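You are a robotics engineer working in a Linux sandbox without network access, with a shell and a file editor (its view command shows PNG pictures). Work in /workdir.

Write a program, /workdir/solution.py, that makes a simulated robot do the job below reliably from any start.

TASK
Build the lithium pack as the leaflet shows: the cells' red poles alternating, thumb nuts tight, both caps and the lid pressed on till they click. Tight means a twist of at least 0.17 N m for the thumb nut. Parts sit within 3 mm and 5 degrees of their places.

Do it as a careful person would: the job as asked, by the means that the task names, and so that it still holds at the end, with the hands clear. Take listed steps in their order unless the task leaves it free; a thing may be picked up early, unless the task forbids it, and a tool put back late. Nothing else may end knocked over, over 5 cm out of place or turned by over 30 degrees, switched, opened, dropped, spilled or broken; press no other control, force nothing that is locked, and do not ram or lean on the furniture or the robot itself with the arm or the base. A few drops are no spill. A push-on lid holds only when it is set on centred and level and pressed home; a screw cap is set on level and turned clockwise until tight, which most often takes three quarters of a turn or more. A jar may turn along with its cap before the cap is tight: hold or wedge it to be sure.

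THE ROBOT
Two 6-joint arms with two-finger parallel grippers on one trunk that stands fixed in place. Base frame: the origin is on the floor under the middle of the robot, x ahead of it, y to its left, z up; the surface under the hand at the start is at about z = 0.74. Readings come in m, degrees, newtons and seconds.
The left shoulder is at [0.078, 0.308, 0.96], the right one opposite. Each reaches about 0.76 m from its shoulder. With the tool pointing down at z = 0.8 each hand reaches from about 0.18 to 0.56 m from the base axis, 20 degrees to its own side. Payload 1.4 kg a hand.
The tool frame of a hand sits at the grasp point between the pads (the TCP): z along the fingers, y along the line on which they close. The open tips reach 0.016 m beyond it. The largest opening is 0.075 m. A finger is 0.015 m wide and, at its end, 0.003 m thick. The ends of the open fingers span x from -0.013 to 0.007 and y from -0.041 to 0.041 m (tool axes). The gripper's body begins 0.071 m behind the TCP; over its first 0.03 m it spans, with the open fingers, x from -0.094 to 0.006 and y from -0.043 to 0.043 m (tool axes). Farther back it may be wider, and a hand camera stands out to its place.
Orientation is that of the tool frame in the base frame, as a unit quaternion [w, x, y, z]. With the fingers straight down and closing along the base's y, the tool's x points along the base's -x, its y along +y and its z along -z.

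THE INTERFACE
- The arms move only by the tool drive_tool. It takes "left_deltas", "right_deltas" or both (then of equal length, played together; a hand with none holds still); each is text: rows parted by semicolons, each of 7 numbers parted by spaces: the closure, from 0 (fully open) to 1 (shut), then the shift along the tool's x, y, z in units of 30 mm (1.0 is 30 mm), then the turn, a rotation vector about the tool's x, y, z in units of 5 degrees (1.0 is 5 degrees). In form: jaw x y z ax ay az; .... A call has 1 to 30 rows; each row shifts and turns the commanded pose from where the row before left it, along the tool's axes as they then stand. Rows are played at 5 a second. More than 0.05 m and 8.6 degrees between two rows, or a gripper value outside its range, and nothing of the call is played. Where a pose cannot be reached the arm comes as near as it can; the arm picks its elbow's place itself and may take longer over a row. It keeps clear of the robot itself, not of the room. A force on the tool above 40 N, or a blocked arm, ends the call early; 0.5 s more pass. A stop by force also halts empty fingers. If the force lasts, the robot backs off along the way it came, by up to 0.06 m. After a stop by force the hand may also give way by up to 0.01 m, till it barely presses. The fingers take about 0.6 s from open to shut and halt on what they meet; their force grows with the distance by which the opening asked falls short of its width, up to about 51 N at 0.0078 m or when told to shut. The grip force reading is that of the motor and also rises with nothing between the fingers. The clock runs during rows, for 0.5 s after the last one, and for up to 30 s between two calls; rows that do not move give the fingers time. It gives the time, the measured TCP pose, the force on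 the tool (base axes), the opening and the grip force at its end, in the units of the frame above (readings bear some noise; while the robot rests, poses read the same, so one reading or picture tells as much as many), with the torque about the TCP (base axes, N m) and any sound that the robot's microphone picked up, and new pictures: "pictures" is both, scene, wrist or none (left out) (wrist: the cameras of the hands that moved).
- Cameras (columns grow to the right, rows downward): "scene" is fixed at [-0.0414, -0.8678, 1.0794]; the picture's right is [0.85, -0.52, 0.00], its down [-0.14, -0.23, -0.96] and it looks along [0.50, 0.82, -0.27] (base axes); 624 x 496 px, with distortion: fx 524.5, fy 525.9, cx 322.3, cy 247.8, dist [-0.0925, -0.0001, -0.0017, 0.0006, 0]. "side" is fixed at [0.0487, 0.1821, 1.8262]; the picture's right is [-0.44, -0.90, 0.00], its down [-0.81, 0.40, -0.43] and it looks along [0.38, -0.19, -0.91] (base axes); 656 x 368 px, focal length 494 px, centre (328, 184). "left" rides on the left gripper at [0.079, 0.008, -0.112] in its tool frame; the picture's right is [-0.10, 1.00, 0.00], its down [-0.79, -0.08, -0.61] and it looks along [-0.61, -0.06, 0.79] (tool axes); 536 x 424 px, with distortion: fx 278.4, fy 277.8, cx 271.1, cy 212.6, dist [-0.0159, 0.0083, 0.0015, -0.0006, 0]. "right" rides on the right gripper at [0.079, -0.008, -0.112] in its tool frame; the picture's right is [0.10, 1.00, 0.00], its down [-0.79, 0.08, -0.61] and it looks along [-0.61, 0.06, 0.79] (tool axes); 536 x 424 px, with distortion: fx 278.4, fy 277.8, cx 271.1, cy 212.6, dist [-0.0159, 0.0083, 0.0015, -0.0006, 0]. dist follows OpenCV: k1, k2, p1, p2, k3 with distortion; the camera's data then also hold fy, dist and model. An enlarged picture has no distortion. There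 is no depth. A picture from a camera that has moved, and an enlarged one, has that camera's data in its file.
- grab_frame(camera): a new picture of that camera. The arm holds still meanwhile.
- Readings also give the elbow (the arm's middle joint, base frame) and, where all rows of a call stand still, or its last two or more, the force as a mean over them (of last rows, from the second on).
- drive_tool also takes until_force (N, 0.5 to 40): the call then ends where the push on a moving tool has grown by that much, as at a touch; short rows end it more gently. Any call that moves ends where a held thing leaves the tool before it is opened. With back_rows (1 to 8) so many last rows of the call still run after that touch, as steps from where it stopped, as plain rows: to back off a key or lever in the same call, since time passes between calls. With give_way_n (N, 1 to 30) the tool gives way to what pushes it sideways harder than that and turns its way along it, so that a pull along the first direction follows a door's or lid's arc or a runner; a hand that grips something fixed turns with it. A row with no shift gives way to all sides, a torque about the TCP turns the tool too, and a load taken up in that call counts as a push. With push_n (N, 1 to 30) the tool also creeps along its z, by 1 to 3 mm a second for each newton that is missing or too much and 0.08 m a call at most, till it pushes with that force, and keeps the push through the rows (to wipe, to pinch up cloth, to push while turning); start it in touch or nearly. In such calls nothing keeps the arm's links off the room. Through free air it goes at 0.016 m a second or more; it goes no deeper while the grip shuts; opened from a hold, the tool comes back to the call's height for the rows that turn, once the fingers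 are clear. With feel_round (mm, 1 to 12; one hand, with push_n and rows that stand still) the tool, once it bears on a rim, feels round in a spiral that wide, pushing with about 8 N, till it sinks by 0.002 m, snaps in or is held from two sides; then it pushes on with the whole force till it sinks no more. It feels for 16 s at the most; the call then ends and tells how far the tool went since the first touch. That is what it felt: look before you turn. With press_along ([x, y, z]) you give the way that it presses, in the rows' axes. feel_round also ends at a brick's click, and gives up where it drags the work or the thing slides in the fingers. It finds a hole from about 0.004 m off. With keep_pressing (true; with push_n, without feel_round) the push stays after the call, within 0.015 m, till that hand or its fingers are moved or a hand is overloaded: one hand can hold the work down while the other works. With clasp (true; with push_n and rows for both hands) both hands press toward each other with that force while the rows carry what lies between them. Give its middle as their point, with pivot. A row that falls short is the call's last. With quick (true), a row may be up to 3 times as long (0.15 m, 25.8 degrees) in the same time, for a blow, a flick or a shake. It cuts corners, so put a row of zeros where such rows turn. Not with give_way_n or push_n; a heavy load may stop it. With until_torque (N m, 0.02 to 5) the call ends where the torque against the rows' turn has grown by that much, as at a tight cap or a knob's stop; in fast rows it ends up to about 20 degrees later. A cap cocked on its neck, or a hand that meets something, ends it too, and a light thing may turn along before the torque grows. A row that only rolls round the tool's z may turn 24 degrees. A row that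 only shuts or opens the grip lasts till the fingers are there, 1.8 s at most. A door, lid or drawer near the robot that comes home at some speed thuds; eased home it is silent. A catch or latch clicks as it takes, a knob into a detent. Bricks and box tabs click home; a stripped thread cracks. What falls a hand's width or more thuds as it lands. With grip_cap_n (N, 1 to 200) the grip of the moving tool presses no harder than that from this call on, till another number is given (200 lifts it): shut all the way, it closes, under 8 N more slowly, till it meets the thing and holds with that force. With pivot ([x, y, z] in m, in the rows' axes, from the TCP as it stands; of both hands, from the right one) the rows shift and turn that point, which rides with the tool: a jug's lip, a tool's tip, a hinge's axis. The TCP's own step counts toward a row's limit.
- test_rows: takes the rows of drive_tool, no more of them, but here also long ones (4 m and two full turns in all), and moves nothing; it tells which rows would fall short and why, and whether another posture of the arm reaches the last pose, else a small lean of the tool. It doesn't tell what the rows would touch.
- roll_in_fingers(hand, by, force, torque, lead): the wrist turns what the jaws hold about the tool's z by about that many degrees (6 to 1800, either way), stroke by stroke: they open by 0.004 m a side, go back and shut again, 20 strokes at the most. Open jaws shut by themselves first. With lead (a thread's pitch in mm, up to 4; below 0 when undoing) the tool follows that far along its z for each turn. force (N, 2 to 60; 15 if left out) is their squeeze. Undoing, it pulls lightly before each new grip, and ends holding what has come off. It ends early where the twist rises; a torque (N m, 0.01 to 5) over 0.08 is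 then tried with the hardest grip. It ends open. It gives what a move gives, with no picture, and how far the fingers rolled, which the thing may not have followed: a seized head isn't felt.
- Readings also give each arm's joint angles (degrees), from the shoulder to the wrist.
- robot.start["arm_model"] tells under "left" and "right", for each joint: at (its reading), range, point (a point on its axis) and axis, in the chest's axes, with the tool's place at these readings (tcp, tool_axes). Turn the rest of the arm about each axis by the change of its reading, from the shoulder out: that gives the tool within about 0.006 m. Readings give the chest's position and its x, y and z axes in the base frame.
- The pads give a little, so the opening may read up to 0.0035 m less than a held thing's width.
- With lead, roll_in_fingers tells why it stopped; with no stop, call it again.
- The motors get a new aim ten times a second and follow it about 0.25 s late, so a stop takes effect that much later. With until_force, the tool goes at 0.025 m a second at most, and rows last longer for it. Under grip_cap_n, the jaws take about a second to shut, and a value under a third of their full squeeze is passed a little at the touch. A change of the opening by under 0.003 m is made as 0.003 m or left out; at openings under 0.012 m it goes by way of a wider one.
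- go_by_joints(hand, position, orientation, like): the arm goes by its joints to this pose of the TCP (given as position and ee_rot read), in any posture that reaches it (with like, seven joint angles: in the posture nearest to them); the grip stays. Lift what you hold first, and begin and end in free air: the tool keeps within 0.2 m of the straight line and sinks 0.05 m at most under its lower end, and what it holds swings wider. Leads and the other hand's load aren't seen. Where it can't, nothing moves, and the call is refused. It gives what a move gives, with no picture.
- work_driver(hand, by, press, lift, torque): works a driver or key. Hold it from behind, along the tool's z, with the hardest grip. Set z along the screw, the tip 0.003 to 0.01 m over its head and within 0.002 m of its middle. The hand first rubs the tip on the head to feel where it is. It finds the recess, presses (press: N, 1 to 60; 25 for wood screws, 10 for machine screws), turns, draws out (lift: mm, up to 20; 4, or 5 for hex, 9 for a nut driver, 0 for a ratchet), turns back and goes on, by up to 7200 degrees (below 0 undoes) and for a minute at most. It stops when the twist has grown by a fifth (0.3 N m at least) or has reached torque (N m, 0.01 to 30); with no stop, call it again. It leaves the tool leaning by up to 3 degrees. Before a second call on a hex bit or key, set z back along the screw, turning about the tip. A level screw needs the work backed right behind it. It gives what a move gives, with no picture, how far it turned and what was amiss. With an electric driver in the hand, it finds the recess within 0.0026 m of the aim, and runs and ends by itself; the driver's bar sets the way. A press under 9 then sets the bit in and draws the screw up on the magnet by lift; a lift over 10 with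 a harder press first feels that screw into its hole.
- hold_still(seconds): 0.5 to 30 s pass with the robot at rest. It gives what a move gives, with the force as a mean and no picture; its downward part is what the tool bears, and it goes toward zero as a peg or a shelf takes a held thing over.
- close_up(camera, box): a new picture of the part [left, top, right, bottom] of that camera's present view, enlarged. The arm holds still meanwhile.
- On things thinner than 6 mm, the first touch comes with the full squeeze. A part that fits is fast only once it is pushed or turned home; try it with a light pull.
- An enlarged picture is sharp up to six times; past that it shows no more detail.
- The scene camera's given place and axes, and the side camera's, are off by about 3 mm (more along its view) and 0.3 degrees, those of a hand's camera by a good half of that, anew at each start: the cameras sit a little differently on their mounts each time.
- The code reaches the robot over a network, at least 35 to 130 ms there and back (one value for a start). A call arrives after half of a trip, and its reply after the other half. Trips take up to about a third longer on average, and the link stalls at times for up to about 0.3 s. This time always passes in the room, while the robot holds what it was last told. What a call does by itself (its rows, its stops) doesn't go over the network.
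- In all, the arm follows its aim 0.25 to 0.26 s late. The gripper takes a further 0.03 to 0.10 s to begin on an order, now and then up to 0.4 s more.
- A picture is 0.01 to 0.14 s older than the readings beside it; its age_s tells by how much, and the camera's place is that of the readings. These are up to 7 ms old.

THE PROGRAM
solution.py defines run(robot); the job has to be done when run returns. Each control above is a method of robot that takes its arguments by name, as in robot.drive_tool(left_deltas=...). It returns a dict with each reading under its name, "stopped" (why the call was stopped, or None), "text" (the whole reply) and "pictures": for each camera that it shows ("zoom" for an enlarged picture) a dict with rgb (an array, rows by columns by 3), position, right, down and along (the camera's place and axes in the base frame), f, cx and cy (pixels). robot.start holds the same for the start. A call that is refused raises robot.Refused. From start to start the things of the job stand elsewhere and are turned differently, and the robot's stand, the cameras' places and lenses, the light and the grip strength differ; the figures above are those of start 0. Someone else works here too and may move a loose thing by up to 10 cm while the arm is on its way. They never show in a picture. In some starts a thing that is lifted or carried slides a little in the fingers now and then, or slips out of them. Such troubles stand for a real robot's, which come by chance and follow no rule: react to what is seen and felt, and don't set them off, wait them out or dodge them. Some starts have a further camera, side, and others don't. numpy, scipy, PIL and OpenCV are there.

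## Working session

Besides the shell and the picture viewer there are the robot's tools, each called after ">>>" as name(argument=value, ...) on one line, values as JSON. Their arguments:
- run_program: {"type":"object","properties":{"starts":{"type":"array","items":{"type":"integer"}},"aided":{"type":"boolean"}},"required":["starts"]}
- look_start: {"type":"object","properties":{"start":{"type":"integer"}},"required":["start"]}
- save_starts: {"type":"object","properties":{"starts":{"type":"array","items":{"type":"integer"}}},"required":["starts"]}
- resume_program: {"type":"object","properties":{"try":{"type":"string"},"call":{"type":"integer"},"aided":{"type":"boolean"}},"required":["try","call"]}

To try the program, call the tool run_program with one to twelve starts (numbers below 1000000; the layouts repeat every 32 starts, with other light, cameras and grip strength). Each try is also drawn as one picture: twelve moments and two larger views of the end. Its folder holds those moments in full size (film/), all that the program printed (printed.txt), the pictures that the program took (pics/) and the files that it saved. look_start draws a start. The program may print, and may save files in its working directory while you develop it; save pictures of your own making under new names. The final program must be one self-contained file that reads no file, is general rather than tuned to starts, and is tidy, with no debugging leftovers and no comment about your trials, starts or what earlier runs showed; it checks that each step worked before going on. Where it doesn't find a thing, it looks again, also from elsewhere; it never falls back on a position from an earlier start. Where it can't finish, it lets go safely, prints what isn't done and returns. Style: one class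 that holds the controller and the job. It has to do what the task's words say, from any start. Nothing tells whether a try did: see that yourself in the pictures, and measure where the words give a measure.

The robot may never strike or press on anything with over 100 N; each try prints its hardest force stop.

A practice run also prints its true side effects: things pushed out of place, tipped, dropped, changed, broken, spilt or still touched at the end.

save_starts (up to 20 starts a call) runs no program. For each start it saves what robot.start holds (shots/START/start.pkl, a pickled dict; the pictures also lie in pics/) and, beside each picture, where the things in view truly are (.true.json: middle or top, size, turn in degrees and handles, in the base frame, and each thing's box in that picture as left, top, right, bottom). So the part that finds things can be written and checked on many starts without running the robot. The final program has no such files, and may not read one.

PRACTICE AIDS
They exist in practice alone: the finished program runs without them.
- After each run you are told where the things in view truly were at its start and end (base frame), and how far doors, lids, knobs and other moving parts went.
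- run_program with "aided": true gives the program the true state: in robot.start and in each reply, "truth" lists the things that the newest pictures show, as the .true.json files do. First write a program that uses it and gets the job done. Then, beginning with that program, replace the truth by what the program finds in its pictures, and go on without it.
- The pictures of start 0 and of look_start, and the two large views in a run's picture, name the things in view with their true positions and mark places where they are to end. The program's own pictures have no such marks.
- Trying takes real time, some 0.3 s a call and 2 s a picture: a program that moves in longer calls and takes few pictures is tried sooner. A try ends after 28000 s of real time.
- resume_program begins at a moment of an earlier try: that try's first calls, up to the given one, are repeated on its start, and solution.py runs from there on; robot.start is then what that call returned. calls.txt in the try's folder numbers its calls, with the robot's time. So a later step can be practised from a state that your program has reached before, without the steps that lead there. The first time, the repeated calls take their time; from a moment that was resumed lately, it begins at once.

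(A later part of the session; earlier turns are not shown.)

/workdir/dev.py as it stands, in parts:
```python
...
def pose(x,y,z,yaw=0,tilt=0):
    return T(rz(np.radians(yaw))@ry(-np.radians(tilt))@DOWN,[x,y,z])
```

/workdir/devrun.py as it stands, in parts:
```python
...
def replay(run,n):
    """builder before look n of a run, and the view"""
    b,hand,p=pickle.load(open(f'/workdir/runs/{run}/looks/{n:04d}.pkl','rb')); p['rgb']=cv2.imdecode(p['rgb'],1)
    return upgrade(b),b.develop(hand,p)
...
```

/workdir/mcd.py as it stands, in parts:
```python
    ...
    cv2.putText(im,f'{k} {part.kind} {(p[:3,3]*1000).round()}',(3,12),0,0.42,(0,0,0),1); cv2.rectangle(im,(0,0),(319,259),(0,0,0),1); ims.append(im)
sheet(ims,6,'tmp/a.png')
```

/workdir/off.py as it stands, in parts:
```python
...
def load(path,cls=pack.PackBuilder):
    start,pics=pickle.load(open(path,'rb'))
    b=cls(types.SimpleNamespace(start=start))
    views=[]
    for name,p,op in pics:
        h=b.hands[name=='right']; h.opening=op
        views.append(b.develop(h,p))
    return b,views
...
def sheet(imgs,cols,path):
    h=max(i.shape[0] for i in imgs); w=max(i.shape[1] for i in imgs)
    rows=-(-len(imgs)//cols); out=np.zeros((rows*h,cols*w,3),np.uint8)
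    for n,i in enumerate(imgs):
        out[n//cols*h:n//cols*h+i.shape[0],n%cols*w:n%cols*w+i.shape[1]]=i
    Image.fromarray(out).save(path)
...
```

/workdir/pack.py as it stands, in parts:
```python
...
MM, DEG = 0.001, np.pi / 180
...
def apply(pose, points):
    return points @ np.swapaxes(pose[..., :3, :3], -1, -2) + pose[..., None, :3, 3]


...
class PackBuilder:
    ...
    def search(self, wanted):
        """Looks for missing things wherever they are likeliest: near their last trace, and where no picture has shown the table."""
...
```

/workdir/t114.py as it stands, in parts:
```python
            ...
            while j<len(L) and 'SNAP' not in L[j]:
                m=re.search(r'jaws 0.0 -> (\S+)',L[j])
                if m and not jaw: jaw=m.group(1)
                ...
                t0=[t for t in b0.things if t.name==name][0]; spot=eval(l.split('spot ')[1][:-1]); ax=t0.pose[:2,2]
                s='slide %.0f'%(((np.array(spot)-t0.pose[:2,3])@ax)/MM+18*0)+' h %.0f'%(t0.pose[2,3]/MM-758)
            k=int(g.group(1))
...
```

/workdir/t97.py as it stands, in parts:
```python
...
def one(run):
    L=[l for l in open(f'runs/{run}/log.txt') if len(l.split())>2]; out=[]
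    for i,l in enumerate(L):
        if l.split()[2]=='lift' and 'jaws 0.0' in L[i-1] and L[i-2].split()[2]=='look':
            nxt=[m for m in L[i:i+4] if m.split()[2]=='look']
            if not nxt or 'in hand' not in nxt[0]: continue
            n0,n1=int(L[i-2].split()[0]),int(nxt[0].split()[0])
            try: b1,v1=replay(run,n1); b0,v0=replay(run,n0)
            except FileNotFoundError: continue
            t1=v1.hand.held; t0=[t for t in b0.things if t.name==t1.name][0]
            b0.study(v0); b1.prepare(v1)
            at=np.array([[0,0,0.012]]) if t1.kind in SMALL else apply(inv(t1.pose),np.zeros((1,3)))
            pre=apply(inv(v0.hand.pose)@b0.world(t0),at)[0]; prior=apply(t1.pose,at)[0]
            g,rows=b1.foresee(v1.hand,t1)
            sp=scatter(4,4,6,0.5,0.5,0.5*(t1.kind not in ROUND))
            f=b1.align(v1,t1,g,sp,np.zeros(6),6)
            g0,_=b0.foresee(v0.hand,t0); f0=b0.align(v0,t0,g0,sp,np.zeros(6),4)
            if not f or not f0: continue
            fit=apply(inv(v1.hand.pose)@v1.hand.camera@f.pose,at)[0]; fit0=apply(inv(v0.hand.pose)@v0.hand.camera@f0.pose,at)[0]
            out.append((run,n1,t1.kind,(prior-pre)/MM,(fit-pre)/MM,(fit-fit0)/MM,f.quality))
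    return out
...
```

>>> run_program(starts=[2,4,10,11], aided=true)

```text
start 2: the program ran to its end; ended at 467 s after 310 calls; force stops 0; side effects: none; picture: runs/044_start2/film.png
truly, at the start (base frame, m): cell case middle [0.459, 0.048, 0.774], turned -89.0 degrees; lithium cell middle [0.325, 0.456, 0.798], turned -109.0 degrees; lithium cell middle [0.405, 0.311, 0.798], turned -118.0 degrees; lithium cell middle [0.32, 0.29, 0.798], turned -168.0 degrees; lithium cell middle [0.303, 0.156, 0.798], turned -16.0 degrees; air spacer middle [0.542, 0.364, 0.779], turned -100.0 degrees; air spacer middle [0.532, 0.31, 0.779], turned -100.0 degrees; air spacer middle [0.523, 0.256, 0.779], turned -100.0 degrees; bus bar middle [0.405, -0.21, 0.747], turned 25.0 degrees; bus bar middle [0.307, -0.228, 0.747], turned 3.0 degrees; bus bar middle [0.297, -0.401, 0.747], turned 33.0 degrees; thumb nut middle [0.607, 0.076, 0.752], turned 154.0 degrees; thumb nut middle [0.417, -0.276, 0.752], turned -150.0 degrees; thumb nut middle [0.557, 0.13, 0.752], turned -137.0 degrees; thumb nut middle [0.441, -0.117, 0.752], turned -164.0 degrees; thumb nut middle [0.373, -0.098, 0.752], turned 178.0 degrees
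truly, at the end (base frame, m): cell case middle [0.347, 0.047, 0.774], turned -89.0 degrees; lithium cell middle [0.325, 0.456, 0.798], turned -109.0 degrees; lithium cell middle [0.382, 0.386, 0.798], turned -21.0 degrees; lithium cell middle [0.32, 0.29, 0.798], turned -168.0 degrees; lithium cell middle [0.407, 0.306, 0.798], turned -1.0 degrees; air spacer middle [0.346, 0.096, 0.776], turned -89.0 degrees; air spacer middle [0.348, -0.004, 0.776], turned -89.0 degrees; air spacer middle [0.347, 0.047, 0.776], turned -89.0 degrees; bus bar middle [0.405, -0.21, 0.747], turned 25.0 degrees; bus bar middle [0.307, -0.228, 0.747], turned 3.0 degrees; bus bar middle [0.297, -0.401, 0.747], turned 33.0 degrees; thumb nut middle [0.607, 0.076, 0.752], turned 154.0 degrees; thumb nut middle [0.489, 0.099, 0.752], turned 35.0 degrees; thumb nut middle [0.557, 0.13, 0.752], turned -137.0 degrees; thumb nut middle [0.441, -0.117, 0.752], turned -164.0 degrees; thumb nut middle [0.373, -0.098, 0.752], turned 178.0 degrees

start 4: the program ran to its end; ended at 1046 s after 720 calls; force stops 0; side effects: none; picture: runs/044_start4/film.png
truly, at the start (base frame, m): cell case middle [0.34, 0.124, 0.774], turned 70.0 degrees; lithium cell middle [0.457, 0.495, 0.798], turned -79.0 degrees; lithium cell middle [0.308, 0.318, 0.798], turned 81.0 degrees; lithium cell middle [0.206, 0.313, 0.798], turned 17.0 degrees; lithium cell middle [0.233, 0.504, 0.798], turned -110.0 degrees; air spacer middle [0.508, 0.409, 0.779], turned -91.0 degrees; air spacer middle [0.507, 0.354, 0.779], turned -91.0 degrees; air spacer middle [0.506, 0.299, 0.779], turned -91.0 degrees; bus bar middle [0.342, -0.136, 0.747], turned 106.0 degrees; bus bar middle [0.274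, -0.342, 0.747], turned 121.0 degrees; bus bar middle [0.206, -0.175, 0.747], turned 94.0 degrees; thumb nut middle [0.236, -0.11, 0.752], turned 97.0 degrees; thumb nut middle [0.291, -0.202, 0.752], turned 111.0 degrees; thumb nut middle [0.362, -0.039, 0.752], turned -112.0 degrees; thumb nut middle [0.269, -0.043, 0.752], turned -66.0 degrees; thumb nut middle [0.183, -0.047, 0.752], turned -47.0 degrees
truly, at the end (base frame, m): cell case middle [0.34, 0.124, 0.774], turned 70.0 degrees; lithium cell middle [0.323, 0.394, 0.798], turned -30.0 degrees; lithium cell middle [0.306, 0.311, 0.798], turned 72.0 degrees; lithium cell middle [0.206, 0.313, 0.798], turned 17.0 degrees; lithium cell middle [0.233, 0.504, 0.798], turned -110.0 degrees; air spacer middle [0.34, 0.125, 0.776], turned -110.0 degrees; air spacer middle [0.323, 0.077, 0.776], turned -110.0 degrees; air spacer middle [0.357, 0.171, 0.776], turned -110.0 degrees; bus bar middle [0.342, -0.136, 0.747], turned 106.0 degrees; bus bar middle [0.274, -0.342, 0.747], turned 121.0 degrees; bus bar middle [0.206, -0.175, 0.747], turned 94.0 degrees; thumb nut middle [0.401, -0.142, 0.752], turned -78.0 degrees; thumb nut middle [0.291, -0.202, 0.752], turned 111.0 degrees; thumb nut middle [0.362, -0.039, 0.752], turned -112.0 degrees; thumb nut middle [0.269, -0.043, 0.752], turned -66.0 degrees; thumb nut middle [0.482, 0.015, 0.752], turned 172.0 degrees

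start 10: the program ran to its end; ended at 649 s after 444 calls; force stops 0; side effects: none; picture: runs/044_start10/film.png
truly, at the start (base frame, m): cell case middle [0.39, -0.025, 0.774], turned -93.0 degrees; lithium cell middle [0.294, 0.143, 0.798], turned 141.0 degrees; lithium cell middle [0.219, 0.249, 0.798], turned 29.0 degrees; lithium cell middle [0.357, 0.402, 0.798], turned -86.0 degrees; lithium cell middle [0.245, 0.399, 0.798], turned 131.0 degrees; air spacer middle [0.426, 0.254, 0.779], turned -70.0 degrees; air spacer middle [0.445, 0.202, 0.779], turned -70.0 degrees; air spacer middle [0.464, 0.151, 0.779], turned -70.0 degrees; bus bar middle [0.328, -0.313, 0.747], turned -120.0 degrees; bus bar middle [0.294, -0.39, 0.747], turned 18.0 degrees; bus bar middle [0.211, -0.189, 0.747], turned -156.0 degrees; thumb nut middle [0.488, -0.035, 0.752], turned 95.0 degrees; thumb nut middle [0.272, -0.059, 0.752], turned 49.0 degrees; thumb nut middle [0.243, 0.0, 0.752], turned -105.0 degrees; thumb nut middle [0.215, -0.127, 0.752], turned 165.0 degrees; thumb nut middle [0.216, -0.465, 0.752], turned -109.0 degrees
truly, at the end (base frame, m): cell case middle [0.351, -0.026, 0.774], turned -92.0 degrees; lithium cell middle [0.473, 0.355, 0.758], turned -176.0 degrees; lithium cell middle [0.347, 0.159, 0.798], turned 18.0 degrees; lithium cell middle [0.357, 0.402, 0.798], turned -86.0 degrees; lithium cell middle [0.245, 0.399, 0.798], turned 131.0 degrees; air spacer middle [0.35, -0.027, 0.776], turned -93.0 degrees; air spacer middle [0.353, 0.023, 0.776], turned -93.0 degrees; air spacer middle [0.348, -0.076, 0.776], turned -93.0 degrees; bus bar middle [0.328, -0.313, 0.747], turned -120.0 degrees; bus bar middle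 [0.294, -0.39, 0.747], turned 18.0 degrees; bus bar middle [0.211, -0.189, 0.747], turned -156.0 degrees; thumb nut middle [0.488, -0.035, 0.752], turned 95.0 degrees; thumb nut middle [0.225, 0.067, 0.752], turned 61.0 degrees; thumb nut middle [0.293, -0.276, 0.752], turned 37.0 degrees; thumb nut middle [0.215, -0.127, 0.752], turned 165.0 degrees; thumb nut middle [0.216, -0.465, 0.752], turned -109.0 degrees
gave up on_rack

start 11: the program ran to its end; ended at 1344 s after 904 calls; force stops 0; side effects: none; picture: runs/044_start11/film.png
truly, at the start (base frame, m): cell case middle [0.404, -0.115, 0.774], turned -116.0 degrees; lithium cell middle [0.198, 0.176, 0.798], turned 159.0 degrees; lithium cell middle [0.295, 0.229, 0.798], turned -17.0 degrees; lithium cell middle [0.399, 0.351, 0.798], turned -59.0 degrees; lithium cell middle [0.258, 0.072, 0.798], turned 135.0 degrees; air spacer middle [0.442, 0.258, 0.779], turned -101.0 degrees; air spacer middle [0.432, 0.204, 0.779], turned -101.0 degrees; air spacer middle [0.422, 0.15, 0.779], turned -101.0 degrees; bus bar middle [0.31, -0.413, 0.747], turned -177.0 degrees; bus bar middle [0.355, -0.562, 0.747], turned 67.0 degrees; bus bar middle [0.24, -0.546, 0.747], turned 105.0 degrees; thumb nut middle [0.348, 0.06, 0.752], turned -61.0 degrees; thumb nut middle [0.293, -0.617, 0.752], turned 25.0 degrees; thumb nut middle [0.398, -0.276, 0.752], turned 64.0 degrees; thumb nut middle [0.207, -0.192, 0.752], turned -143.0 degrees; thumb nut middle [0.228, -0.261, 0.752], turned -84.0 degrees
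truly, at the end (base frame, m): cell case middle [0.403, -0.116, 0.774], turned -116.0 degrees; lithium cell middle [0.198, 0.176, 0.798], turned 159.0 degrees; lithium cell middle [0.305, 0.018, 0.798], turned 25.0 degrees; lithium cell middle [0.419, 0.316, 0.758], turned 169.0 degrees; lithium cell middle [0.249, 0.074, 0.798], turned 146.0 degrees; air spacer middle [0.403, -0.116, 0.776], turned -116.0 degrees; air spacer middle [0.381, -0.161, 0.776], turned 65.0 degrees; air spacer middle [0.424, -0.071, 0.776], turned -116.0 degrees; bus bar middle [0.31, -0.413, 0.747], turned -177.0 degrees; bus bar middle [0.355, -0.562, 0.747], turned 67.0 degrees; bus bar middle [0.24, -0.546, 0.747], turned 105.0 degrees; thumb nut middle [0.424, -0.387, 0.752], turned -167.0 degrees; thumb nut middle [0.293, -0.617, 0.752], turned 25.0 degrees; thumb nut middle [0.398, -0.276, 0.752], turned 64.0 degrees; thumb nut middle [0.207, -0.192, 0.752], turned -143.0 degrees; thumb nut middle [0.228, -0.261, 0.752], turned -84.0 degrees
gave up on_rack
```

```bash
cd /workdir; for k in 2 4 10 11; do echo "== $k"; grep -E "SCENE|RESTS|shove|stand_up|set_down|TROUBLE|GIVEUP|FILLED|NODUMP|DUMPFAIL|dislodge|Trace" runs/044_start$k/log.txt | sed -E 's/ +/ /g; s/skew \[[^]]*\]//; s/tilt -?[0-9]+ //' | cut -c1-150; done
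```

```text
== 2
 48 93.5 set_down [left cell 4 g1 cost 6.8  spot [0.31, 0.381]] False
 152 227.6 SCENE on_rack
 173 257.7 RESTS cell 3 True [398.3 382.9 778.6] axis [ 1. -0.2 -0.1]
 177 262.7 stand_up [left cell 3 g84 cost 8.5 12  spot [0.4, 0.386]]
 203 296.7 FILLED cell 3 rack [530.6 310.5] [531.4 309.5]
 203 296.7 SCENE far_away
 203 296.7 NODUMP cell
 203 296.7 SCENE nut_behind
 221 324.3 RESTS nut 13 True [422.4 53.7 750.8] axis [ 0.4 -0.9 0. ]
 238 346.2 set_down [right nut 13 g8 cost 11.7  spot [0.488, 0.103]] False
 247 362.2 FILLED nut 13 rack [530.8 310. ] [531.4 309.5]
 247 362.2 SCENE far_away
 247 362.2 NODUMP cell
 247 362.2 SCENE on_rack
 270 405.7 RESTS cell 4 True [510. 363.6 779.3] axis [-1. 0.2 -0.2]
 274 409.7 shove [left cell 4 cost 14.3 press 0 from [510. 362.5 774.9] to [495.8 300.5 774.9] yaw 21 14]
 291 434.5 stand_up [left cell 4 g84 cost 16.5 12  spot [0.434, 0.307]]
 309 461.9 FILLED cell 4 rack [567.6 275.8] [531.4 309.5]
== 4
 101 145.4 SCENE on_rack
 118 169.8 RESTS cell 4 True [459.3 437.4 777.8] axis [ 0.6 -0.8 -0. ]
 122 176.4 shove [left cell 4 cost 1.3 press 0 from [457.6 437.4 777.4] to [328.3 460.7 777.4] yaw -45 -17]
 139 209.2 shove [left cell 4 cost 0.4 press 0 from [340.4 468.9 758. ] to [301. 406.2 758. ] yaw -43 -19]
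 152 227.8 stand_up [left cell 4 g85 cost 5.4 200  spot [0.298, 0.418]]
 172 262.4 FILLED cell 4 rack [506. 354.9] [506.1 354.2]
 172 262.4 SCENE near_up
 172 262.4 NODUMP cell
 172 262.4 SCENE nut_near
 196 308.8 RESTS nut 14 True [ 194.2 -115.2 750.8] axis [ 0.8 0.6 -0. ]
 207 327.3 set_down [right nut 14 g16 cost 25.0  spot [0.432, -0.031]] False
 228 356.1 set_down [right nut 14 g8 cost 11.0  spot [0.421, -0.005]] False
 229 358.8 TROUBLE stopped in row 6 (right hand): the held thing left the tool; the commanded pose is now the measured one
 251 387.4 set_down [left nut 14 g17 cost 26.9  spot [0.423, -0.04]] False
 273 424.9 set_down [right nut 14 g8 cost 11.5  spot [0.397, -0.142]] False
 281 437.2 FILLED nut 14 rack [506. 354.4] [506.1 354.2]
 281 437.2 SCENE far_away
 281 437.2 NODUMP cell
 281 437.2 SCENE on_rack
 304 474.7 RESTS cell 4 True [454.2 419.6 778.8] axis [ 0.6 -0.8 -0. ]
 308 480.0 shove [left cell 4 cost 1.7 press 0 from [453.6 420.1 780.3] to [425.8 432.4 780.3] yaw 126 90]
 325 512.4 shove [left cell 4 cost 1.9 press 0 from [413.5 428.9 771.1] to [373.3 477.7 771.1] yaw -4 15]
 342 535.9 shove [left cell 4 cost 1.0 press 0 from [382.6 466.1 757.9] to [317.4 419.5 757.9] yaw -133 -93]
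 359 560.1 shove [left cell 4 cost 2.1 press 0 from [307.5 433.3 758.1] to [308.4 391.4 758.1] yaw -43 -18]
 372 581.6 stand_up [left cell 4 g84 cost 9.5 12  spot [0.342, 0.375]]
 391 608.0 stand_up [left cell 4 g84 cost 11.7 12  spot [0.342, 0.374]]
 416 640.5 shove [left cell 4 cost 0.4 press 0 from [327. 382. 758.1] to [302.8 418.4 758.1] yaw 94 120]
 429 664.7 stand_up [left cell 4 g84 cost 8.8 12  spot [0.348, 0.411]]
 450 693.0 stand_up [left cell 4 g84 cost 10.3 12  spot [0.345, 0.409]]
 470 718.6 stand_up [left cell 4 g84 cost 13.2 12  spot [0.338, 0.406]]
 494 750.0 shove [left cell 4 cost -0.3 press 0 from [315.5 404.1 758. ] to [315.1 440. 758. ] yaw -11 -11]
 507 771.3 stand_up [left cell 4 g84 cost 8.4 12  spot [0.338, 0.439]]
 526 795.1 stand_up [left cell 4 g84 cost 10.4 12  spot [0.333, 0.434]]
 548 820.3 stand_up [left cell 4 g84 cost 12.8 12  spot [0.349, 0.431]]
 572 848.4 shove [left cell 4 cost 0.0 press 0 from [317.6 425.3 758. ] to [315.8 462.6 758. ] yaw 3 -1]
 586 867.6 stand_up [left cell 4 g84 cost 8.4 12  spot [0.331, 0.461]]
 606 891.1 stand_up [left cell 4 g84 cost 10.4 12  spot [0.332, 0.457]]
 625 913.8 stand_up [left cell 4 g84 cost 12.4 12  spot [0.328, 0.452]]
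 651 941.2 shove [left cell 4 cost 0.1 press 0 from [302.3 443.7 758. ] to [288.7 433.2 758. ] yaw 150 129]
 664 962.6 stand_up [left cell 4 g85 cost 8.4 200  spot [0.343, 0.42]]
 687 992.5 shove [left cell 4 cost 0.4 press 0 from [315.7 420.4 758. ] to [299.8 417.4 758. ] yaw -71 -86]
 700 1010.1 stand_up [left cell 4 g84 cost 5.8 200  spot [0.339, 0.39]]
 719 1040.7 FILLED cell 4 rack [505.6 355. ] [506.1 354.2]
== 10
 40 78.7 set_down [left nut 15 g1 cost 6.1  spot [0.219, 0.069]] False
 157 208.2 SCENE on_rack
 174 233.1 RESTS cell 2 True [418.6 129.6 778.6] axis [ 0.6 0.8 -0. ]
 178 240.2 shove [left cell 2 cost 2.4 press 0 from [418.2 128.5 780.1] to [330.1 255.4 780.1] yaw 57 23]
 195 273.7 shove [left cell 2 cost 8.2 press 0 from [317.9 227.1 772.4] to [332.6 270.8 772.4] yaw -41 -60]
 211 299.3 shove [left cell 2 cost 2.0 press 0 from [333.1 282.4 764.6] to [346.6 307.4 764.6] yaw -50 -67]
 223 318.4 stand_up [left cell 2 g84 cost 8.8 12  spot [0.385, 0.331]]
 246 348.4 TROUBLE things have moved round the cell
 246 348.4 stand_up [left cell 2 g84 cost 8.4 12  spot [0.381, 0.333]]
 270 376.1 stand_up [left cell 2 g84 cost 10.8 12  spot [0.383, 0.336]]
 292 406.0 stand_up [left cell 2 g84 cost 12.2 12  spot [0.461, 0.37]]
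 314 436.6 shove [left cell 2 cost 13.2 press 0 from [435.3 359.8 758.1] to [404.2 375.7 758.1] yaw -14 -47]
 330 458.6 GIVEUP 'no shove'
 330 458.6 SCENE near_up
 330 458.6 NODUMP cell
 330 458.6 SCENE nut_near
 350 500.6 RESTS nut 13 True [ 192.3 -404.2 750.8] axis [ 0.4 -0.9 0. ]
 360 512.5 set_down [right nut 13 g11 cost 22.6  spot [0.298, -0.252]] False
 379 541.6 set_down [right nut 13 g8 cost 10.9  spot [0.287, -0.274]] False
 387 552.9 FILLED nut 13 rack [440.3 204.3] [440.9 202.5]
 387 552.9 SCENE far_away
 387 552.9 NODUMP cell
 387 552.9 SCENE on_rack
 406 586.1 RESTS cell 3 True [400.1 164.2 778.4] axis [ 0.6 0.8 -0. ]
 410 592.1 shove [left cell 3 cost 1.5 press 0 from [399.3 163.7 779.7] to [305.8 161.1 779.7] yaw -116 -155]
 423 615.1 stand_up [left cell 3 g85 cost 7.3 200  spot [0.346, 0.158]]
 443 643.3 FILLED cell 3 rack [438.9 205. ] [440.9 202.5]
== 11
 107 152.6 set_down [left spacer 8 g1 cost 6.8  spot [0.428, 0.069]] False
 147 206.7 SCENE on_rack
 167 233.7 RESTS cell 3 True [434.4 223.5 758. ] axis [-0.9 0.4 0. ]
 171 240.2 shove [left cell 3 cost 20.3 press 12 from [434.2 225.4 760.1] to [451.5 307.7 760.1] yaw 64 92]
 187 267.6 shove [left cell 3 cost 16.1 press 0 from [345.6 315.7 761.2] to [363.1 299.3 761.2] yaw -114 -98]
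 206 302.1 shove [left cell 3 cost 6.1 press 0 from [364.3 294. 758. ] to [405.2 297.8 758. ] yaw 146 138]
 225 330.7 shove [left cell 3 cost 15.2 press 0 from [401.4 297.6 758. ] to [343.5 305.3 758. ] yaw -176 -179]
 241 356.2 shove [left cell 3 cost 12.5 press 0 from [352.6 283.7 758. ] to [401.2 311.1 758. ] yaw -150 -179]
 258 390.1 shove [left cell 3 cost 16.5 press 0 from [403.8 307.3 758. ] to [375.6 310.9 758. ] yaw -165 -159]
 275 416.7 shove [left cell 3 cost 15.2 press 0 from [391.1 308.9 761.7] to [359.4 308.3 761.7] yaw -50 -46]
 292 448.2 GIVEUP 'no shove'
 292 448.2 SCENE near_up
 292 448.2 NODUMP cell
 292 448.2 SCENE nut_near
 310 486.6 RESTS nut 14 True [227.4 -23.5 764. ] axis [-0. -0. -1.]
 322 507.3 set_down [right nut 14 g17 cost 39.3  spot [0.301, -0.285]] False
 346 543.0 set_down [right nut 14 g13 cost 22.0  spot [0.398, -0.384]] False
 364 565.2 set_down [right nut 14 g8 cost 10.9  spot [0.425, -0.389]] False
 372 576.1 FILLED nut 14 rack [430.6 203.3] [430.7 203.4]
 372 576.1 SCENE far_away
 395 608.9 RESTS cell 5 True [356.2 72.5 758. ] axis [ 1. -0.2 -0. ]
 395 608.9 stand_up [left cell 5 g94 cost 10.9 12  spot [0.466, 0.049]]
 399 621.5 TROUBLE things have moved round the cell
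 399 621.5 stand_up [left cell 5 g84 cost 13.0 12  spot [0.465, 0.047]]
 423 650.3 shove [left cell 5 cost 8.6 press 12 from [448.1 60. 758.1] to [322.5 82.8 758.1] yaw 173 180]
 436 675.5 stand_up [left cell 5 g84 cost 12.8 12  spot [0.369, 0.071]]
 457 706.2 stand_up [left cell 5 g84 cost 14.7 12  spot [0.364, 0.075]]
 467 722.7 TROUBLE stopped in row 9 (left hand): the held thing left the tool; the commanded pose is now the measured one
 473 727.3 stand_up [left cell 5 g84 cost 15.9 12  spot [0.364, 0.077]]
 491 753.3 stand_up [left cell 5 g84 cost 19.5 12  spot [0.336, 0.091]]
 514 787.8 stand_up [left cell 5 g84 cost 16.5 12  spot [0.333, 0.095]]
 533 815.1 shove [left cell 5 cost 1.4 press 0 from [316.6 107.2 758. ] to [323.1 32.3 758. ] yaw -102 -65]
 545 841.6 stand_up [left cell 5 g84 cost 7.2 200  spot [0.423, 0.044]]
 569 875.1 shove [left cell 5 cost 7.2 press 0 from [411.1 26. 758.1] to [316.4 97.6 758.1] yaw 148 110]
 585 904.1 shove [left cell 5 cost 1.8 press 0 from [301.3 29.5 758.1] to [288.6 -2.9 758.1] yaw -134 -106]
 598 932.8 stand_up [left cell 5 g85 cost 6.8 200  spot [0.352, 0.038]]
 618 962.6 stand_up [left cell 5 g84 cost 8.2 200  spot [0.402, 0.058]]
 642 1006.1 TROUBLE the cell is not where it should be
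 658 1033.3 stand_up [left cell 5 g84 cost 6.9 200  spot [0.392, 0.049]]
 690 1067.1 TROUBLE the left hand does not line up with the cell
 699 1078.8 stand_up [left cell 5 g94 cost 9.3 200  spot [0.391, 0.047]]
 702 1086.4 TROUBLE things have moved round the cell
 702 1086.4 stand_up [left cell 5 g84 cost 12.4 200  spot [0.395, 0.046]]
 738 1112.7 TROUBLE the left hand does not line up with the cell
 748 1126.2 shove [left cell 5 cost 1.3 press 0 from [391.6 46.6 758.1] to [325.8 51.7 758.1] yaw 54 39]
 760 1154.0 stand_up [left cell 5 g84 cost 8.7 200  spot [0.405, 0.051]]
 790 1181.2 TROUBLE the left hand does not line up with the cell
 796 1190.3 stand_up [left cell 5 g84 cost 10.7 200  spot [0.405, 0.051]]
 826 1217.9 TROUBLE the left hand does not line up with the cell
 836 1230.0 shove [left cell 5 cost 0.4 press 0 from [338. 25. 758.1] to [296.4 10.3 758.1] yaw 145 147]
 848 1251.6 stand_up [left cell 5 g85 cost 5.8 200  spot [0.327, 0.017]]
 866 1279.3 stand_up [left cell 5 g85 cost 7.9 200  spot [0.332, 0.023]]
 884 1307.3 stand_up [left cell 5 g84 cost 8.0 12  spot [0.322, 0.021]]
 903 1337.6 FILLED cell 5 rack [431.5 202.8] [430.7 203.4]
```

```bash
cd /workdir && cat > t116.py <<'E'
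from off import *; from devrun import *
import re
F=[]
for run in sys.argv[1:]:
    L=open(f'runs/{run}/log.txt').read().split('\n')
    for i,l in enumerate(L):
        if ' stand_up [' in l:
            j=i+1; n=None; opened=False; jaw=None
            while j<len(L) and 'SNAP' not in L[j]:
                if 'jaws 0.0 ->' in L[j]: jaw=L[j].split()[-2]
                if 'jaws 75.0' in L[j] and jaw: opened=True
                if opened and n is None and ' look ' in L[j]: n=int(L[j].split()[0])
                j+=1
            if n is None or j==len(L): continue
            b=pickle.load(open(f'runs/{run}/state_{int(L[j].split()[0])}.pkl','rb')); name=re.search(r'cell \d',l).group(0)
            t=[t for t in b.things if t.name==name][0]
            b0=pickle.load(open(f'runs/{run}/state_{max(k for k in (int(f[6:-4]) for f in os.listdir("runs/"+run) if f.startswith("state_")) if k<=int(l.split()[0]))}.pkl','rb')); t0=[t for t in b0.things if t.name==name][0]
            while not os.path.exists(f'runs/{run}/looks/{n:04d}.pkl') or os.path.exists(f'runs/{run}/looks/{n-1:04d}.pkl'): n-=1
            b1,v=replay(run,n); h=v.hand; ax=t0.pose[:3,2]; tip=apply(h.pose,np.array([[0,0,0.01]]))[0]
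            spot=np.array(eval(l.split('spot ')[1][:-1]))
            up=t.known and t.pose[2,2]>0.9
            print(run,n,re.search(r'g\d+ cost \S+ \d*',l).group(0),'UP  ' if up else 'flat','tooltilt %.0f'%(np.arccos(-h.pose[2,2])/DEG),'tip-spot along %.0f z %.0f'%((tip[:2]-spot)@ax[:2]/MM,tip[2]/MM-740-30),'slide %.0f'%((spot-t0.pose[:2,3])@ax[:2]/MM),'moved %.0f'%((t.pose-t0.pose)[:3,3]@ax/MM),'flip %.0f'%(t.pose[:3,2]@ax))
            im=v.raw[:300].copy(); cv2.putText(im,f'{run[4:]} {n} {"UP" if up else "flat"}',(5,290),0,0.8,(255,0,255),2); F.append(cv2.resize(im,None,fx=0.58,fy=0.58))
sheet(F,6,'tmp/a.png')
E
python3 t116.py 044_start2 044_start4 044_start10 044_start11
```

```text
044_start2 199 g84 cost 8.5 12 UP   tooltilt 77 tip-spot along -4 z 112 slide 2 moved -13 flip 0
044_start2 305 g84 cost 16.5 12 UP   tooltilt 52 tip-spot along 5 z 111 slide 21 moved -8 flip 0
044_start4 168 g85 cost 5.4 200 UP   tooltilt 66 tip-spot along 16 z 114 slide 2 moved -13 flip 0
044_start4 387 g84 cost 9.5 12 flat tooltilt 73 tip-spot along 21 z 112 slide 22 moved 1 flip 1
044_start4 408 g84 cost 11.7 12 flat tooltilt 73 tip-spot along 18 z 112 slide 22 moved 5 flip 1
044_start4 446 g84 cost 8.8 12 flat tooltilt 71 tip-spot along 12 z 109 slide 42 moved 17 flip 1
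044_start4 466 g84 cost 10.3 12 flat tooltilt 71 tip-spot along 16 z 110 slide 22 moved -7 flip 1
044_start4 486 g84 cost 13.2 12 flat tooltilt 70 tip-spot along 18 z 110 slide 22 moved 1 flip 1
044_start4 522 g84 cost 8.4 12 flat tooltilt 72 tip-spot along 10 z 110 slide 22 moved -5 flip 1
044_start4 544 g84 cost 10.4 12 flat tooltilt 72 tip-spot along 17 z 108 slide 22 moved -4 flip 1
044_start4 564 g84 cost 12.8 12 flat tooltilt 72 tip-spot along 16 z 108 slide 42 moved 11 flip 1
044_start4 602 g84 cost 8.4 12 flat tooltilt 72 tip-spot along 10 z 111 slide 22 moved 0 flip 1
044_start4 621 g84 cost 10.4 12 flat tooltilt 72 tip-spot along 11 z 111 slide 22 moved -5 flip 1
044_start4 643 g84 cost 12.4 12 flat tooltilt 72 tip-spot along 12 z 108 slide 22 moved -5 flip 1
044_start4 679 g85 cost 8.4 200 flat tooltilt 66 tip-spot along 16 z 110 slide 42 moved 14 flip 1
044_start4 715 g84 cost 5.8 200 UP   tooltilt 85 tip-spot along 21 z 113 slide 42 moved 25 flip 0
044_start10 237 g84 cost 8.8 12 flat tooltilt 72 tip-spot along 13 z 110 slide 42 moved 14 flip 1
044_start10 266 g84 cost 8.4 12 flat tooltilt 72 tip-spot along 11 z 111 slide 22 moved -16 flip 1
044_start10 284 g84 cost 10.8 12 flat tooltilt 69 tip-spot along 13 z 110 slide 42 moved 14 flip 1
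044_start10 306 g84 cost 12.2 12 flat tooltilt 70 tip-spot along 13 z 107 slide 112 moved 84 flip 1
044_start10 439 g85 cost 7.3 200 UP   tooltilt 72 tip-spot along -7 z 115 slide 41 moved 35 flip 0
044_start11 415 g84 cost 13.0 12 flat tooltilt 72 tip-spot along 7 z 108 slide 112 moved 93 flip 1
044_start11 453 g84 cost 12.8 12 flat tooltilt 59 tip-spot along 13 z 108 slide 42 moved -6 flip 1
044_start11 472 g84 cost 14.7 12 flat tooltilt 0 tip-spot along -24 z 130 slide 42 moved -1 flip 1
044_start11 487 g84 cost 15.9 12 flat tooltilt 59 tip-spot along 11 z 109 slide 42 moved -10 flip 1
044_start11 506 g84 cost 19.5 12 flat tooltilt 48 tip-spot along 19 z 109 slide 22 moved -5 flip 1
044_start11 528 g84 cost 16.5 12 flat tooltilt 48 tip-spot along 16 z 109 slide 22 moved 102 flip -1
044_start11 561 g84 cost 7.2 200 flat tooltilt 85 tip-spot along 14 z 112 slide 112 moved 97 flip 1
044_start11 614 g85 cost 6.8 200 flat tooltilt 65 tip-spot along 11 z 112 slide 72 moved 54 flip 1
044_start11 632 g84 cost 8.2 200 flat tooltilt 86 tip-spot along 14 z 113 slide 72 moved 57 flip 1
044_start11 862 g85 cost 5.8 200 flat tooltilt 63 tip-spot along 17 z 111 slide 22 moved 6 flip 1
044_start11 880 g85 cost 7.9 200 flat tooltilt 63 tip-spot along 15 z 110 slide 22 moved 11 flip 1
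044_start11 899 g84 cost 8.0 12 UP   tooltilt 70 tip-spot along 19 z 111 slide 2 moved -15 flip 0
```

View /workdir/tmp/a.png

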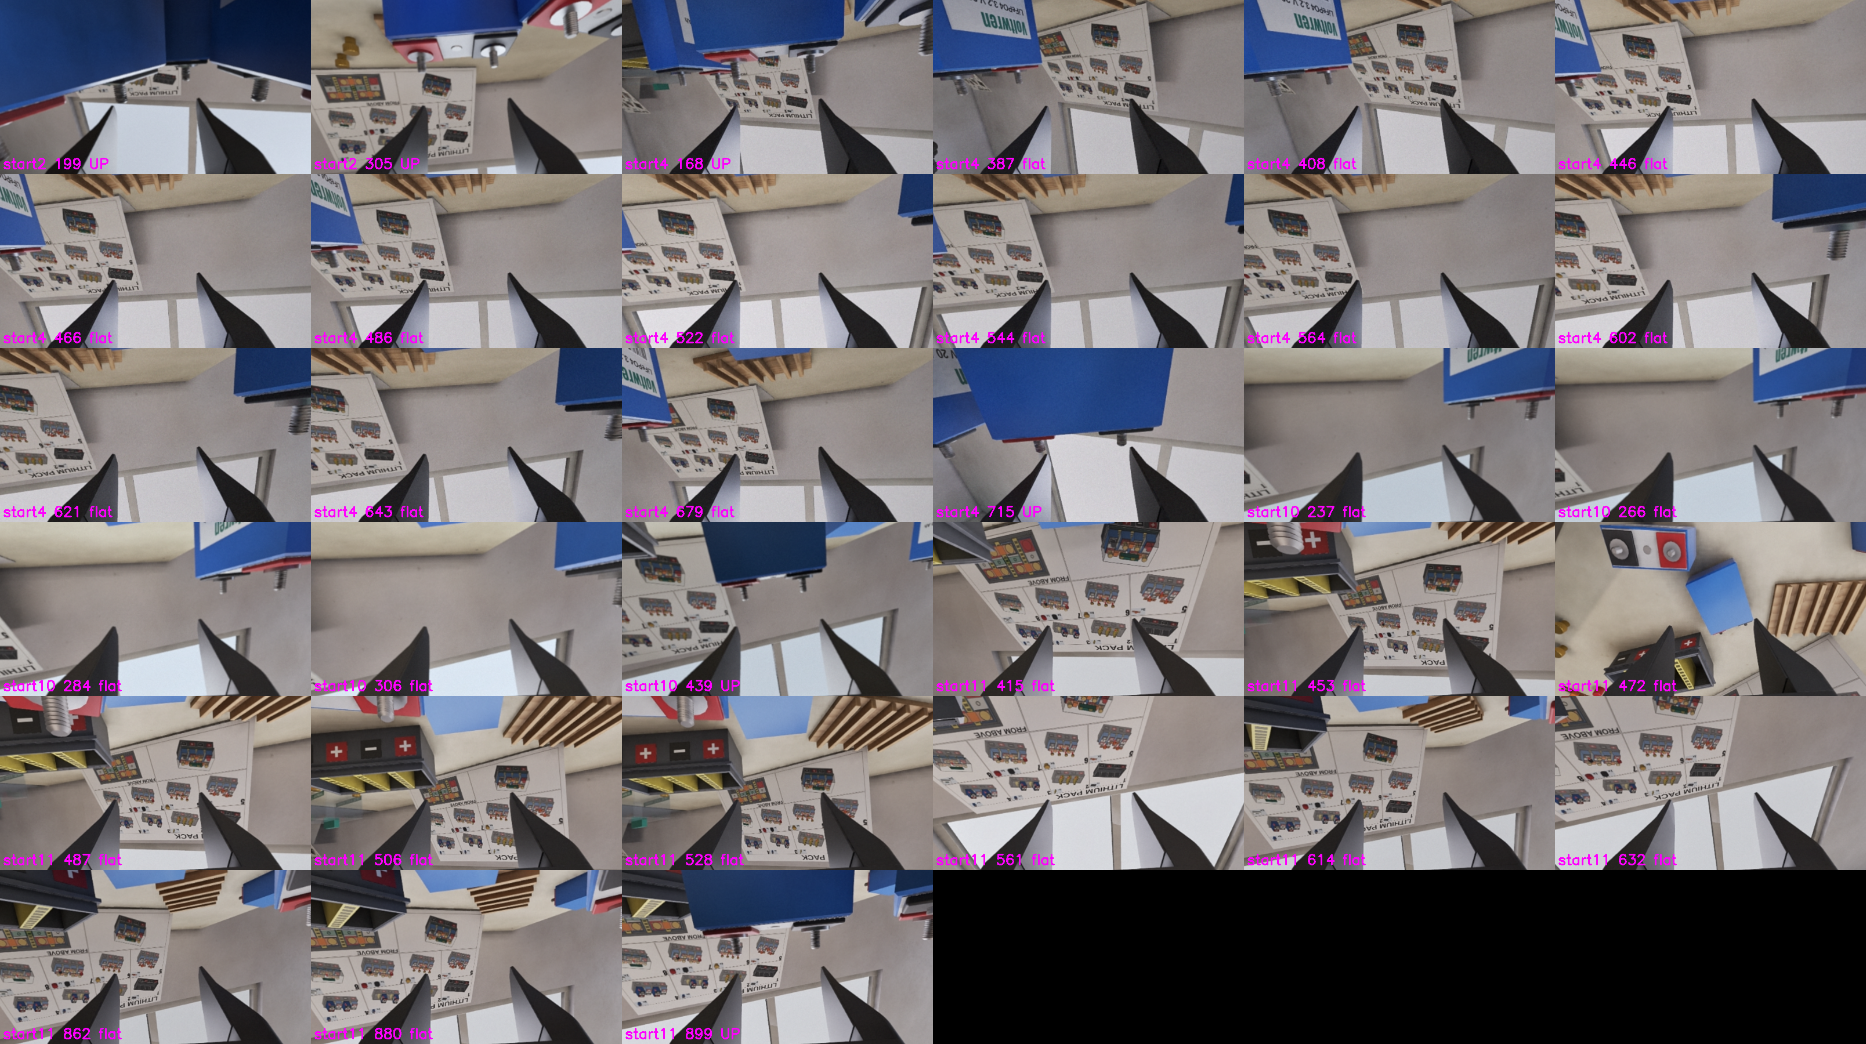

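```bash
cd /workdir; wc -l src/*.py; cat src/35_job.py
```

```text
   136 src/10_head.py
    42 src/20_colour.py
   197 src/30_shapes.py
   100 src/35_job.py
   128 src/40_picture.py
   583 src/60_class.py
   181 src/70_motion.py
   265 src/75_plan.py
   432 src/80_job.py
     4 src/90_run.py
  2068 total
# ---------------------------------------------------------------- the pack, and how its parts are gripped

STOCK = {"case": 1, "rack": 1, "cell": 4, "lid": 1, "spacer": 3, "bar": 3, "nut": 6, "red cap": 1, "black cap": 1}
FLOOR, STUD_SPAN, COLLAR_SPAN = 5, 56, 61
STUDS = np.array([[0, -25, 105], [0, 25, 105]]) * MM
# The leaflet's steps: kind, and x, y, z (mm) and yaw in the case.  The marks are on its -y wall, with + at the -x end.
LEAFLET = ([("spacer", x, 0, FLOOR, 0) for x in (-50, 0, 50)]
           + [("cell", x, 0, FLOOR, yaw) for x, yaw in ((-75, 0), (25, 0), (-25, 180), (75, 180))]
           + [("bar", x, y, FLOOR + 105, 0) for x, y in ((-50, 25), (0, -25), (50, 25))]
           + [("nut", x, y, FLOOR + 107, 0) for x, y in ((-75, 25), (-25, 25), (-25, -25), (25, -25), (25, 25), (75, 25))]
           + [("red cap", -75, -25, FLOOR + 105, 0), ("black cap", 75, -25, FLOOR + 105, 0), ("lid", 0, 0, 57.5, 0)])


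def toppled(kind, turn):
    """The pose of a kind that has turned over and lies on the origin."""
    corners = apply(rigid(turn=turn * DEG), assemble(SOLIDS[kind]).corners)
    low, high = corners.min(0), corners.max(0)
    return rigid(-np.r_[(low + high)[:2] / 2, low[2]], turn * DEG)


def resting(sides, tip, bite, tilts, rest=np.eye(4)):
    """One way for a kind to rest, with grasps on its sides (yaw, width, cost, x, y) at the fingertips' height and bite."""
    grasps = []
    for (yaw, width, cost, x, y), tilt in product(sides, np.array(tilts) * DEG):
        height = tip + bite / 2 * np.cos(tilt) + max(5 * np.sin(tilt), -7 * np.sin(tilt))
        pose = inv(rest) @ planar(x * MM, y * MM, height * MM, yaw * DEG) @ rigid(turn=-tilt * Y) @ DOWN @ rigid((bite / 2 - 16) * MM * Z)
        grasps.append((pose, width * MM, cost))
    return Record(rest=rest, grasps=grasps, bite=bite * MM, middle=rigid((tip + bite / 2) * MM * Z))


def grip(turns, upright, *fallen, gap=5, entry=0, rise=0, weight=0.0, skews=((0, 0),)):
    """How a kind is handled.  A grasp that suits two of its rests turns it from one to the other.

    It looks the same in so many turns.  The fingers open by gap on each side.  Its seat takes it from entry
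    above, and it clears the pack at rise.  Where it is hard to reach, the closing fingers may skew and lean it."""
    poses, widths, costs = map(np.array, zip(*(grasp for way in (upright, *fallen) for grasp in way.grasps)))
    rests = {way.rest.tobytes(): way.rest for way in (upright, *fallen)}
    return Record(poses=poses, widths=widths, costs=costs, rests=np.array(list(rests.values())), hinged=widths == COLLAR_SPAN * MM,
                  hanging=widths == STUD_SPAN * MM,
                  turns=planar(0, 0, 0, np.arange(turns) * 2 * np.pi / turns), bite=upright.bite, gap=gap * MM,
                  entry=entry * MM, rise=max(entry + 10, rise) * MM, weight=weight,
                  skews=[upright.middle @ rigid(turn=skew * DEG * Z) @ rigid(turn=lean * DEG * Y) @ inv(upright.middle) for skew, lean in skews])


def opening_for(kind, width, skew=np.eye(4)):
    """How far the fingers open for a grasp."""
    return min(WIDEST, width + 2 * GRIPS[kind].gap + abs(twist(skew)[3:]) @ [0, 0.034, 0.063])


def round_grip(kind, width, length, tip, bite, middle, entry):
    sides, lying = [(0, width, 0, 0, 0)], toppled(kind, 90 * Y)
    return grip(24, resting(sides, tip, bite, ROLLING), resting([(0, width, 2, 0, 0)], min(tip + 2.5, 15), 9, (55,)),
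                resting([(yaw, width, 0, middle, 0) for yaw in (0, 180)], (width - bite) / 2, bite, (0, 25), lying),
                resting([(yaw, length, 1, 0, 0) for yaw in (90, -90)], 4, 13, (0,), lying),
                resting(sides, bite - 6.5, bite, (-38, 52), toppled(kind, 180 * Y)), entry=entry)


def awkward_cell():
    """A cell whose sides are out of reach is lifted by its studs.  Lying flat, it is too wide for the fingers, which hinge it up by them."""
    for cost, tilts in ((5, (40, 52, 60)), (10, (-20, 0, 20))):
        yield resting([(yaw, STUD_SPAN, cost, 0, 0) for yaw in (0, 180)], 105.5, 12, tilts)
    for flip in planar(0, 0, 0, np.array([0, np.pi])):
        on_edge, flat = toppled("cell", 90 * X) @ flip, toppled("cell", 90 * Y) @ flip
        yield resting([(yaw, 36, 1, 0, 0) for yaw in (90, -90)], 53, 27, (0, 25, 50), on_edge)
        yield resting([(0, COLLAR_SPAN, 0, 56.5, 0)], 9, 12, (0, -20, -35), flat)
        yield resting([(180, COLLAR_SPAN, 0, 57.5, 0)], 8, 12, (48,), flat)


def lies_flat(poses):
    return abs(poses[..., 2, 0]) > 0.7


WIDEST, LIFT, RELAY = 0.075, 0.012, 5
TILTS = (-20, 0, 10, 20, 30, 40, 52)
ROLLING = TILTS + (-45, -38, 45)
GRIPS = {
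    "case": grip(2, resting([(yaw, 8, 0, 97.5, 0) for yaw in (90, -90)] + [(yaw, 12, 1, x, 46.5) for yaw in (0, 180) for x in (-25, 25)],
                            48, 20, (0, 15, 30)), gap=8),
    "spacer": grip(2, resting([(90, 12, 0, 0, 0)], 42, 20, ROLLING + (60,)),
                   resting([(yaw, 62, 0, 0, 0) for yaw in (90, -90)], 2, 9, (-38, 0, 25, 45, 52), toppled("spacer", 90 * Y)),
                   resting([], 68, 20, (), toppled("spacer", 90 * X)), gap=7, entry=64),
    "cell": grip(1, resting([(yaw, 36, abs(y) / 5, 0, y) for yaw in (90, -90) for y in (0, -22, 22)], 73, 27, ROLLING + (60,)),
                 *awkward_cell(), gap=4, entry=64, rise=120, weight=5.7, skews=list(product((0, 20, -20), (0, 10, -10, 20, -20)))),
    "bar": grip(2, resting([(90, 17, 0, 0, 0), (0, 20.5, 2.5, 0, 0)], 3.5, 10, ROLLING),
                resting([(yaw, 13.5, 0, 0, 0) for yaw in (0, 180)], 5, 12, (0, 20, 40), toppled("bar", 90 * X)),
                resting([(90, 72.4, 2, 0, 0)], 6, 12, (-38, 0, 52), toppled("bar", 180 * X)),
                entry=10, skews=[(skew, 0) for skew in (0, 20, -20)]),
    "nut": round_grip("nut", 21.5, 23.5, 15, 9, 6, entry=8),
    "red cap": round_grip("red cap", 22, 22, 8, 14, -1, entry=10),
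    "black cap": round_grip("black cap", 22, 22, 8, 14, -1, entry=10),
    "lid": grip(2, resting([(0, 14.4, 0, 0, 0)], 90, 21, TILTS[1:] + (60,)), gap=7, entry=11, rise=85, weight=1.5,
                skews=[(skew, 0) for skew in (0, 20, -20, 35, -35, 50, -50)]),
}
CLICKING, TIGHT, HOVER = ("red cap", "black cap", "lid"), 0.22, 0.006
# Newtons: the squeeze of the fingers, and their push on a thing that they drag.
FIRM, LIGHT, DRAG = 200, 12, 12
ROUND_ABOUT = [radius * MM * np.array([np.cos(2.4 * k), np.sin(2.4 * k), 0])
               for k, radius in enumerate((0, 0, 1.2, 1.2, 1.2, 2, 2, 2, 2.6, 2.6))]
ON_NUT = raised(GRIPS["nut"].poses[TILTS.index(0)], 1.5 * MM)
```

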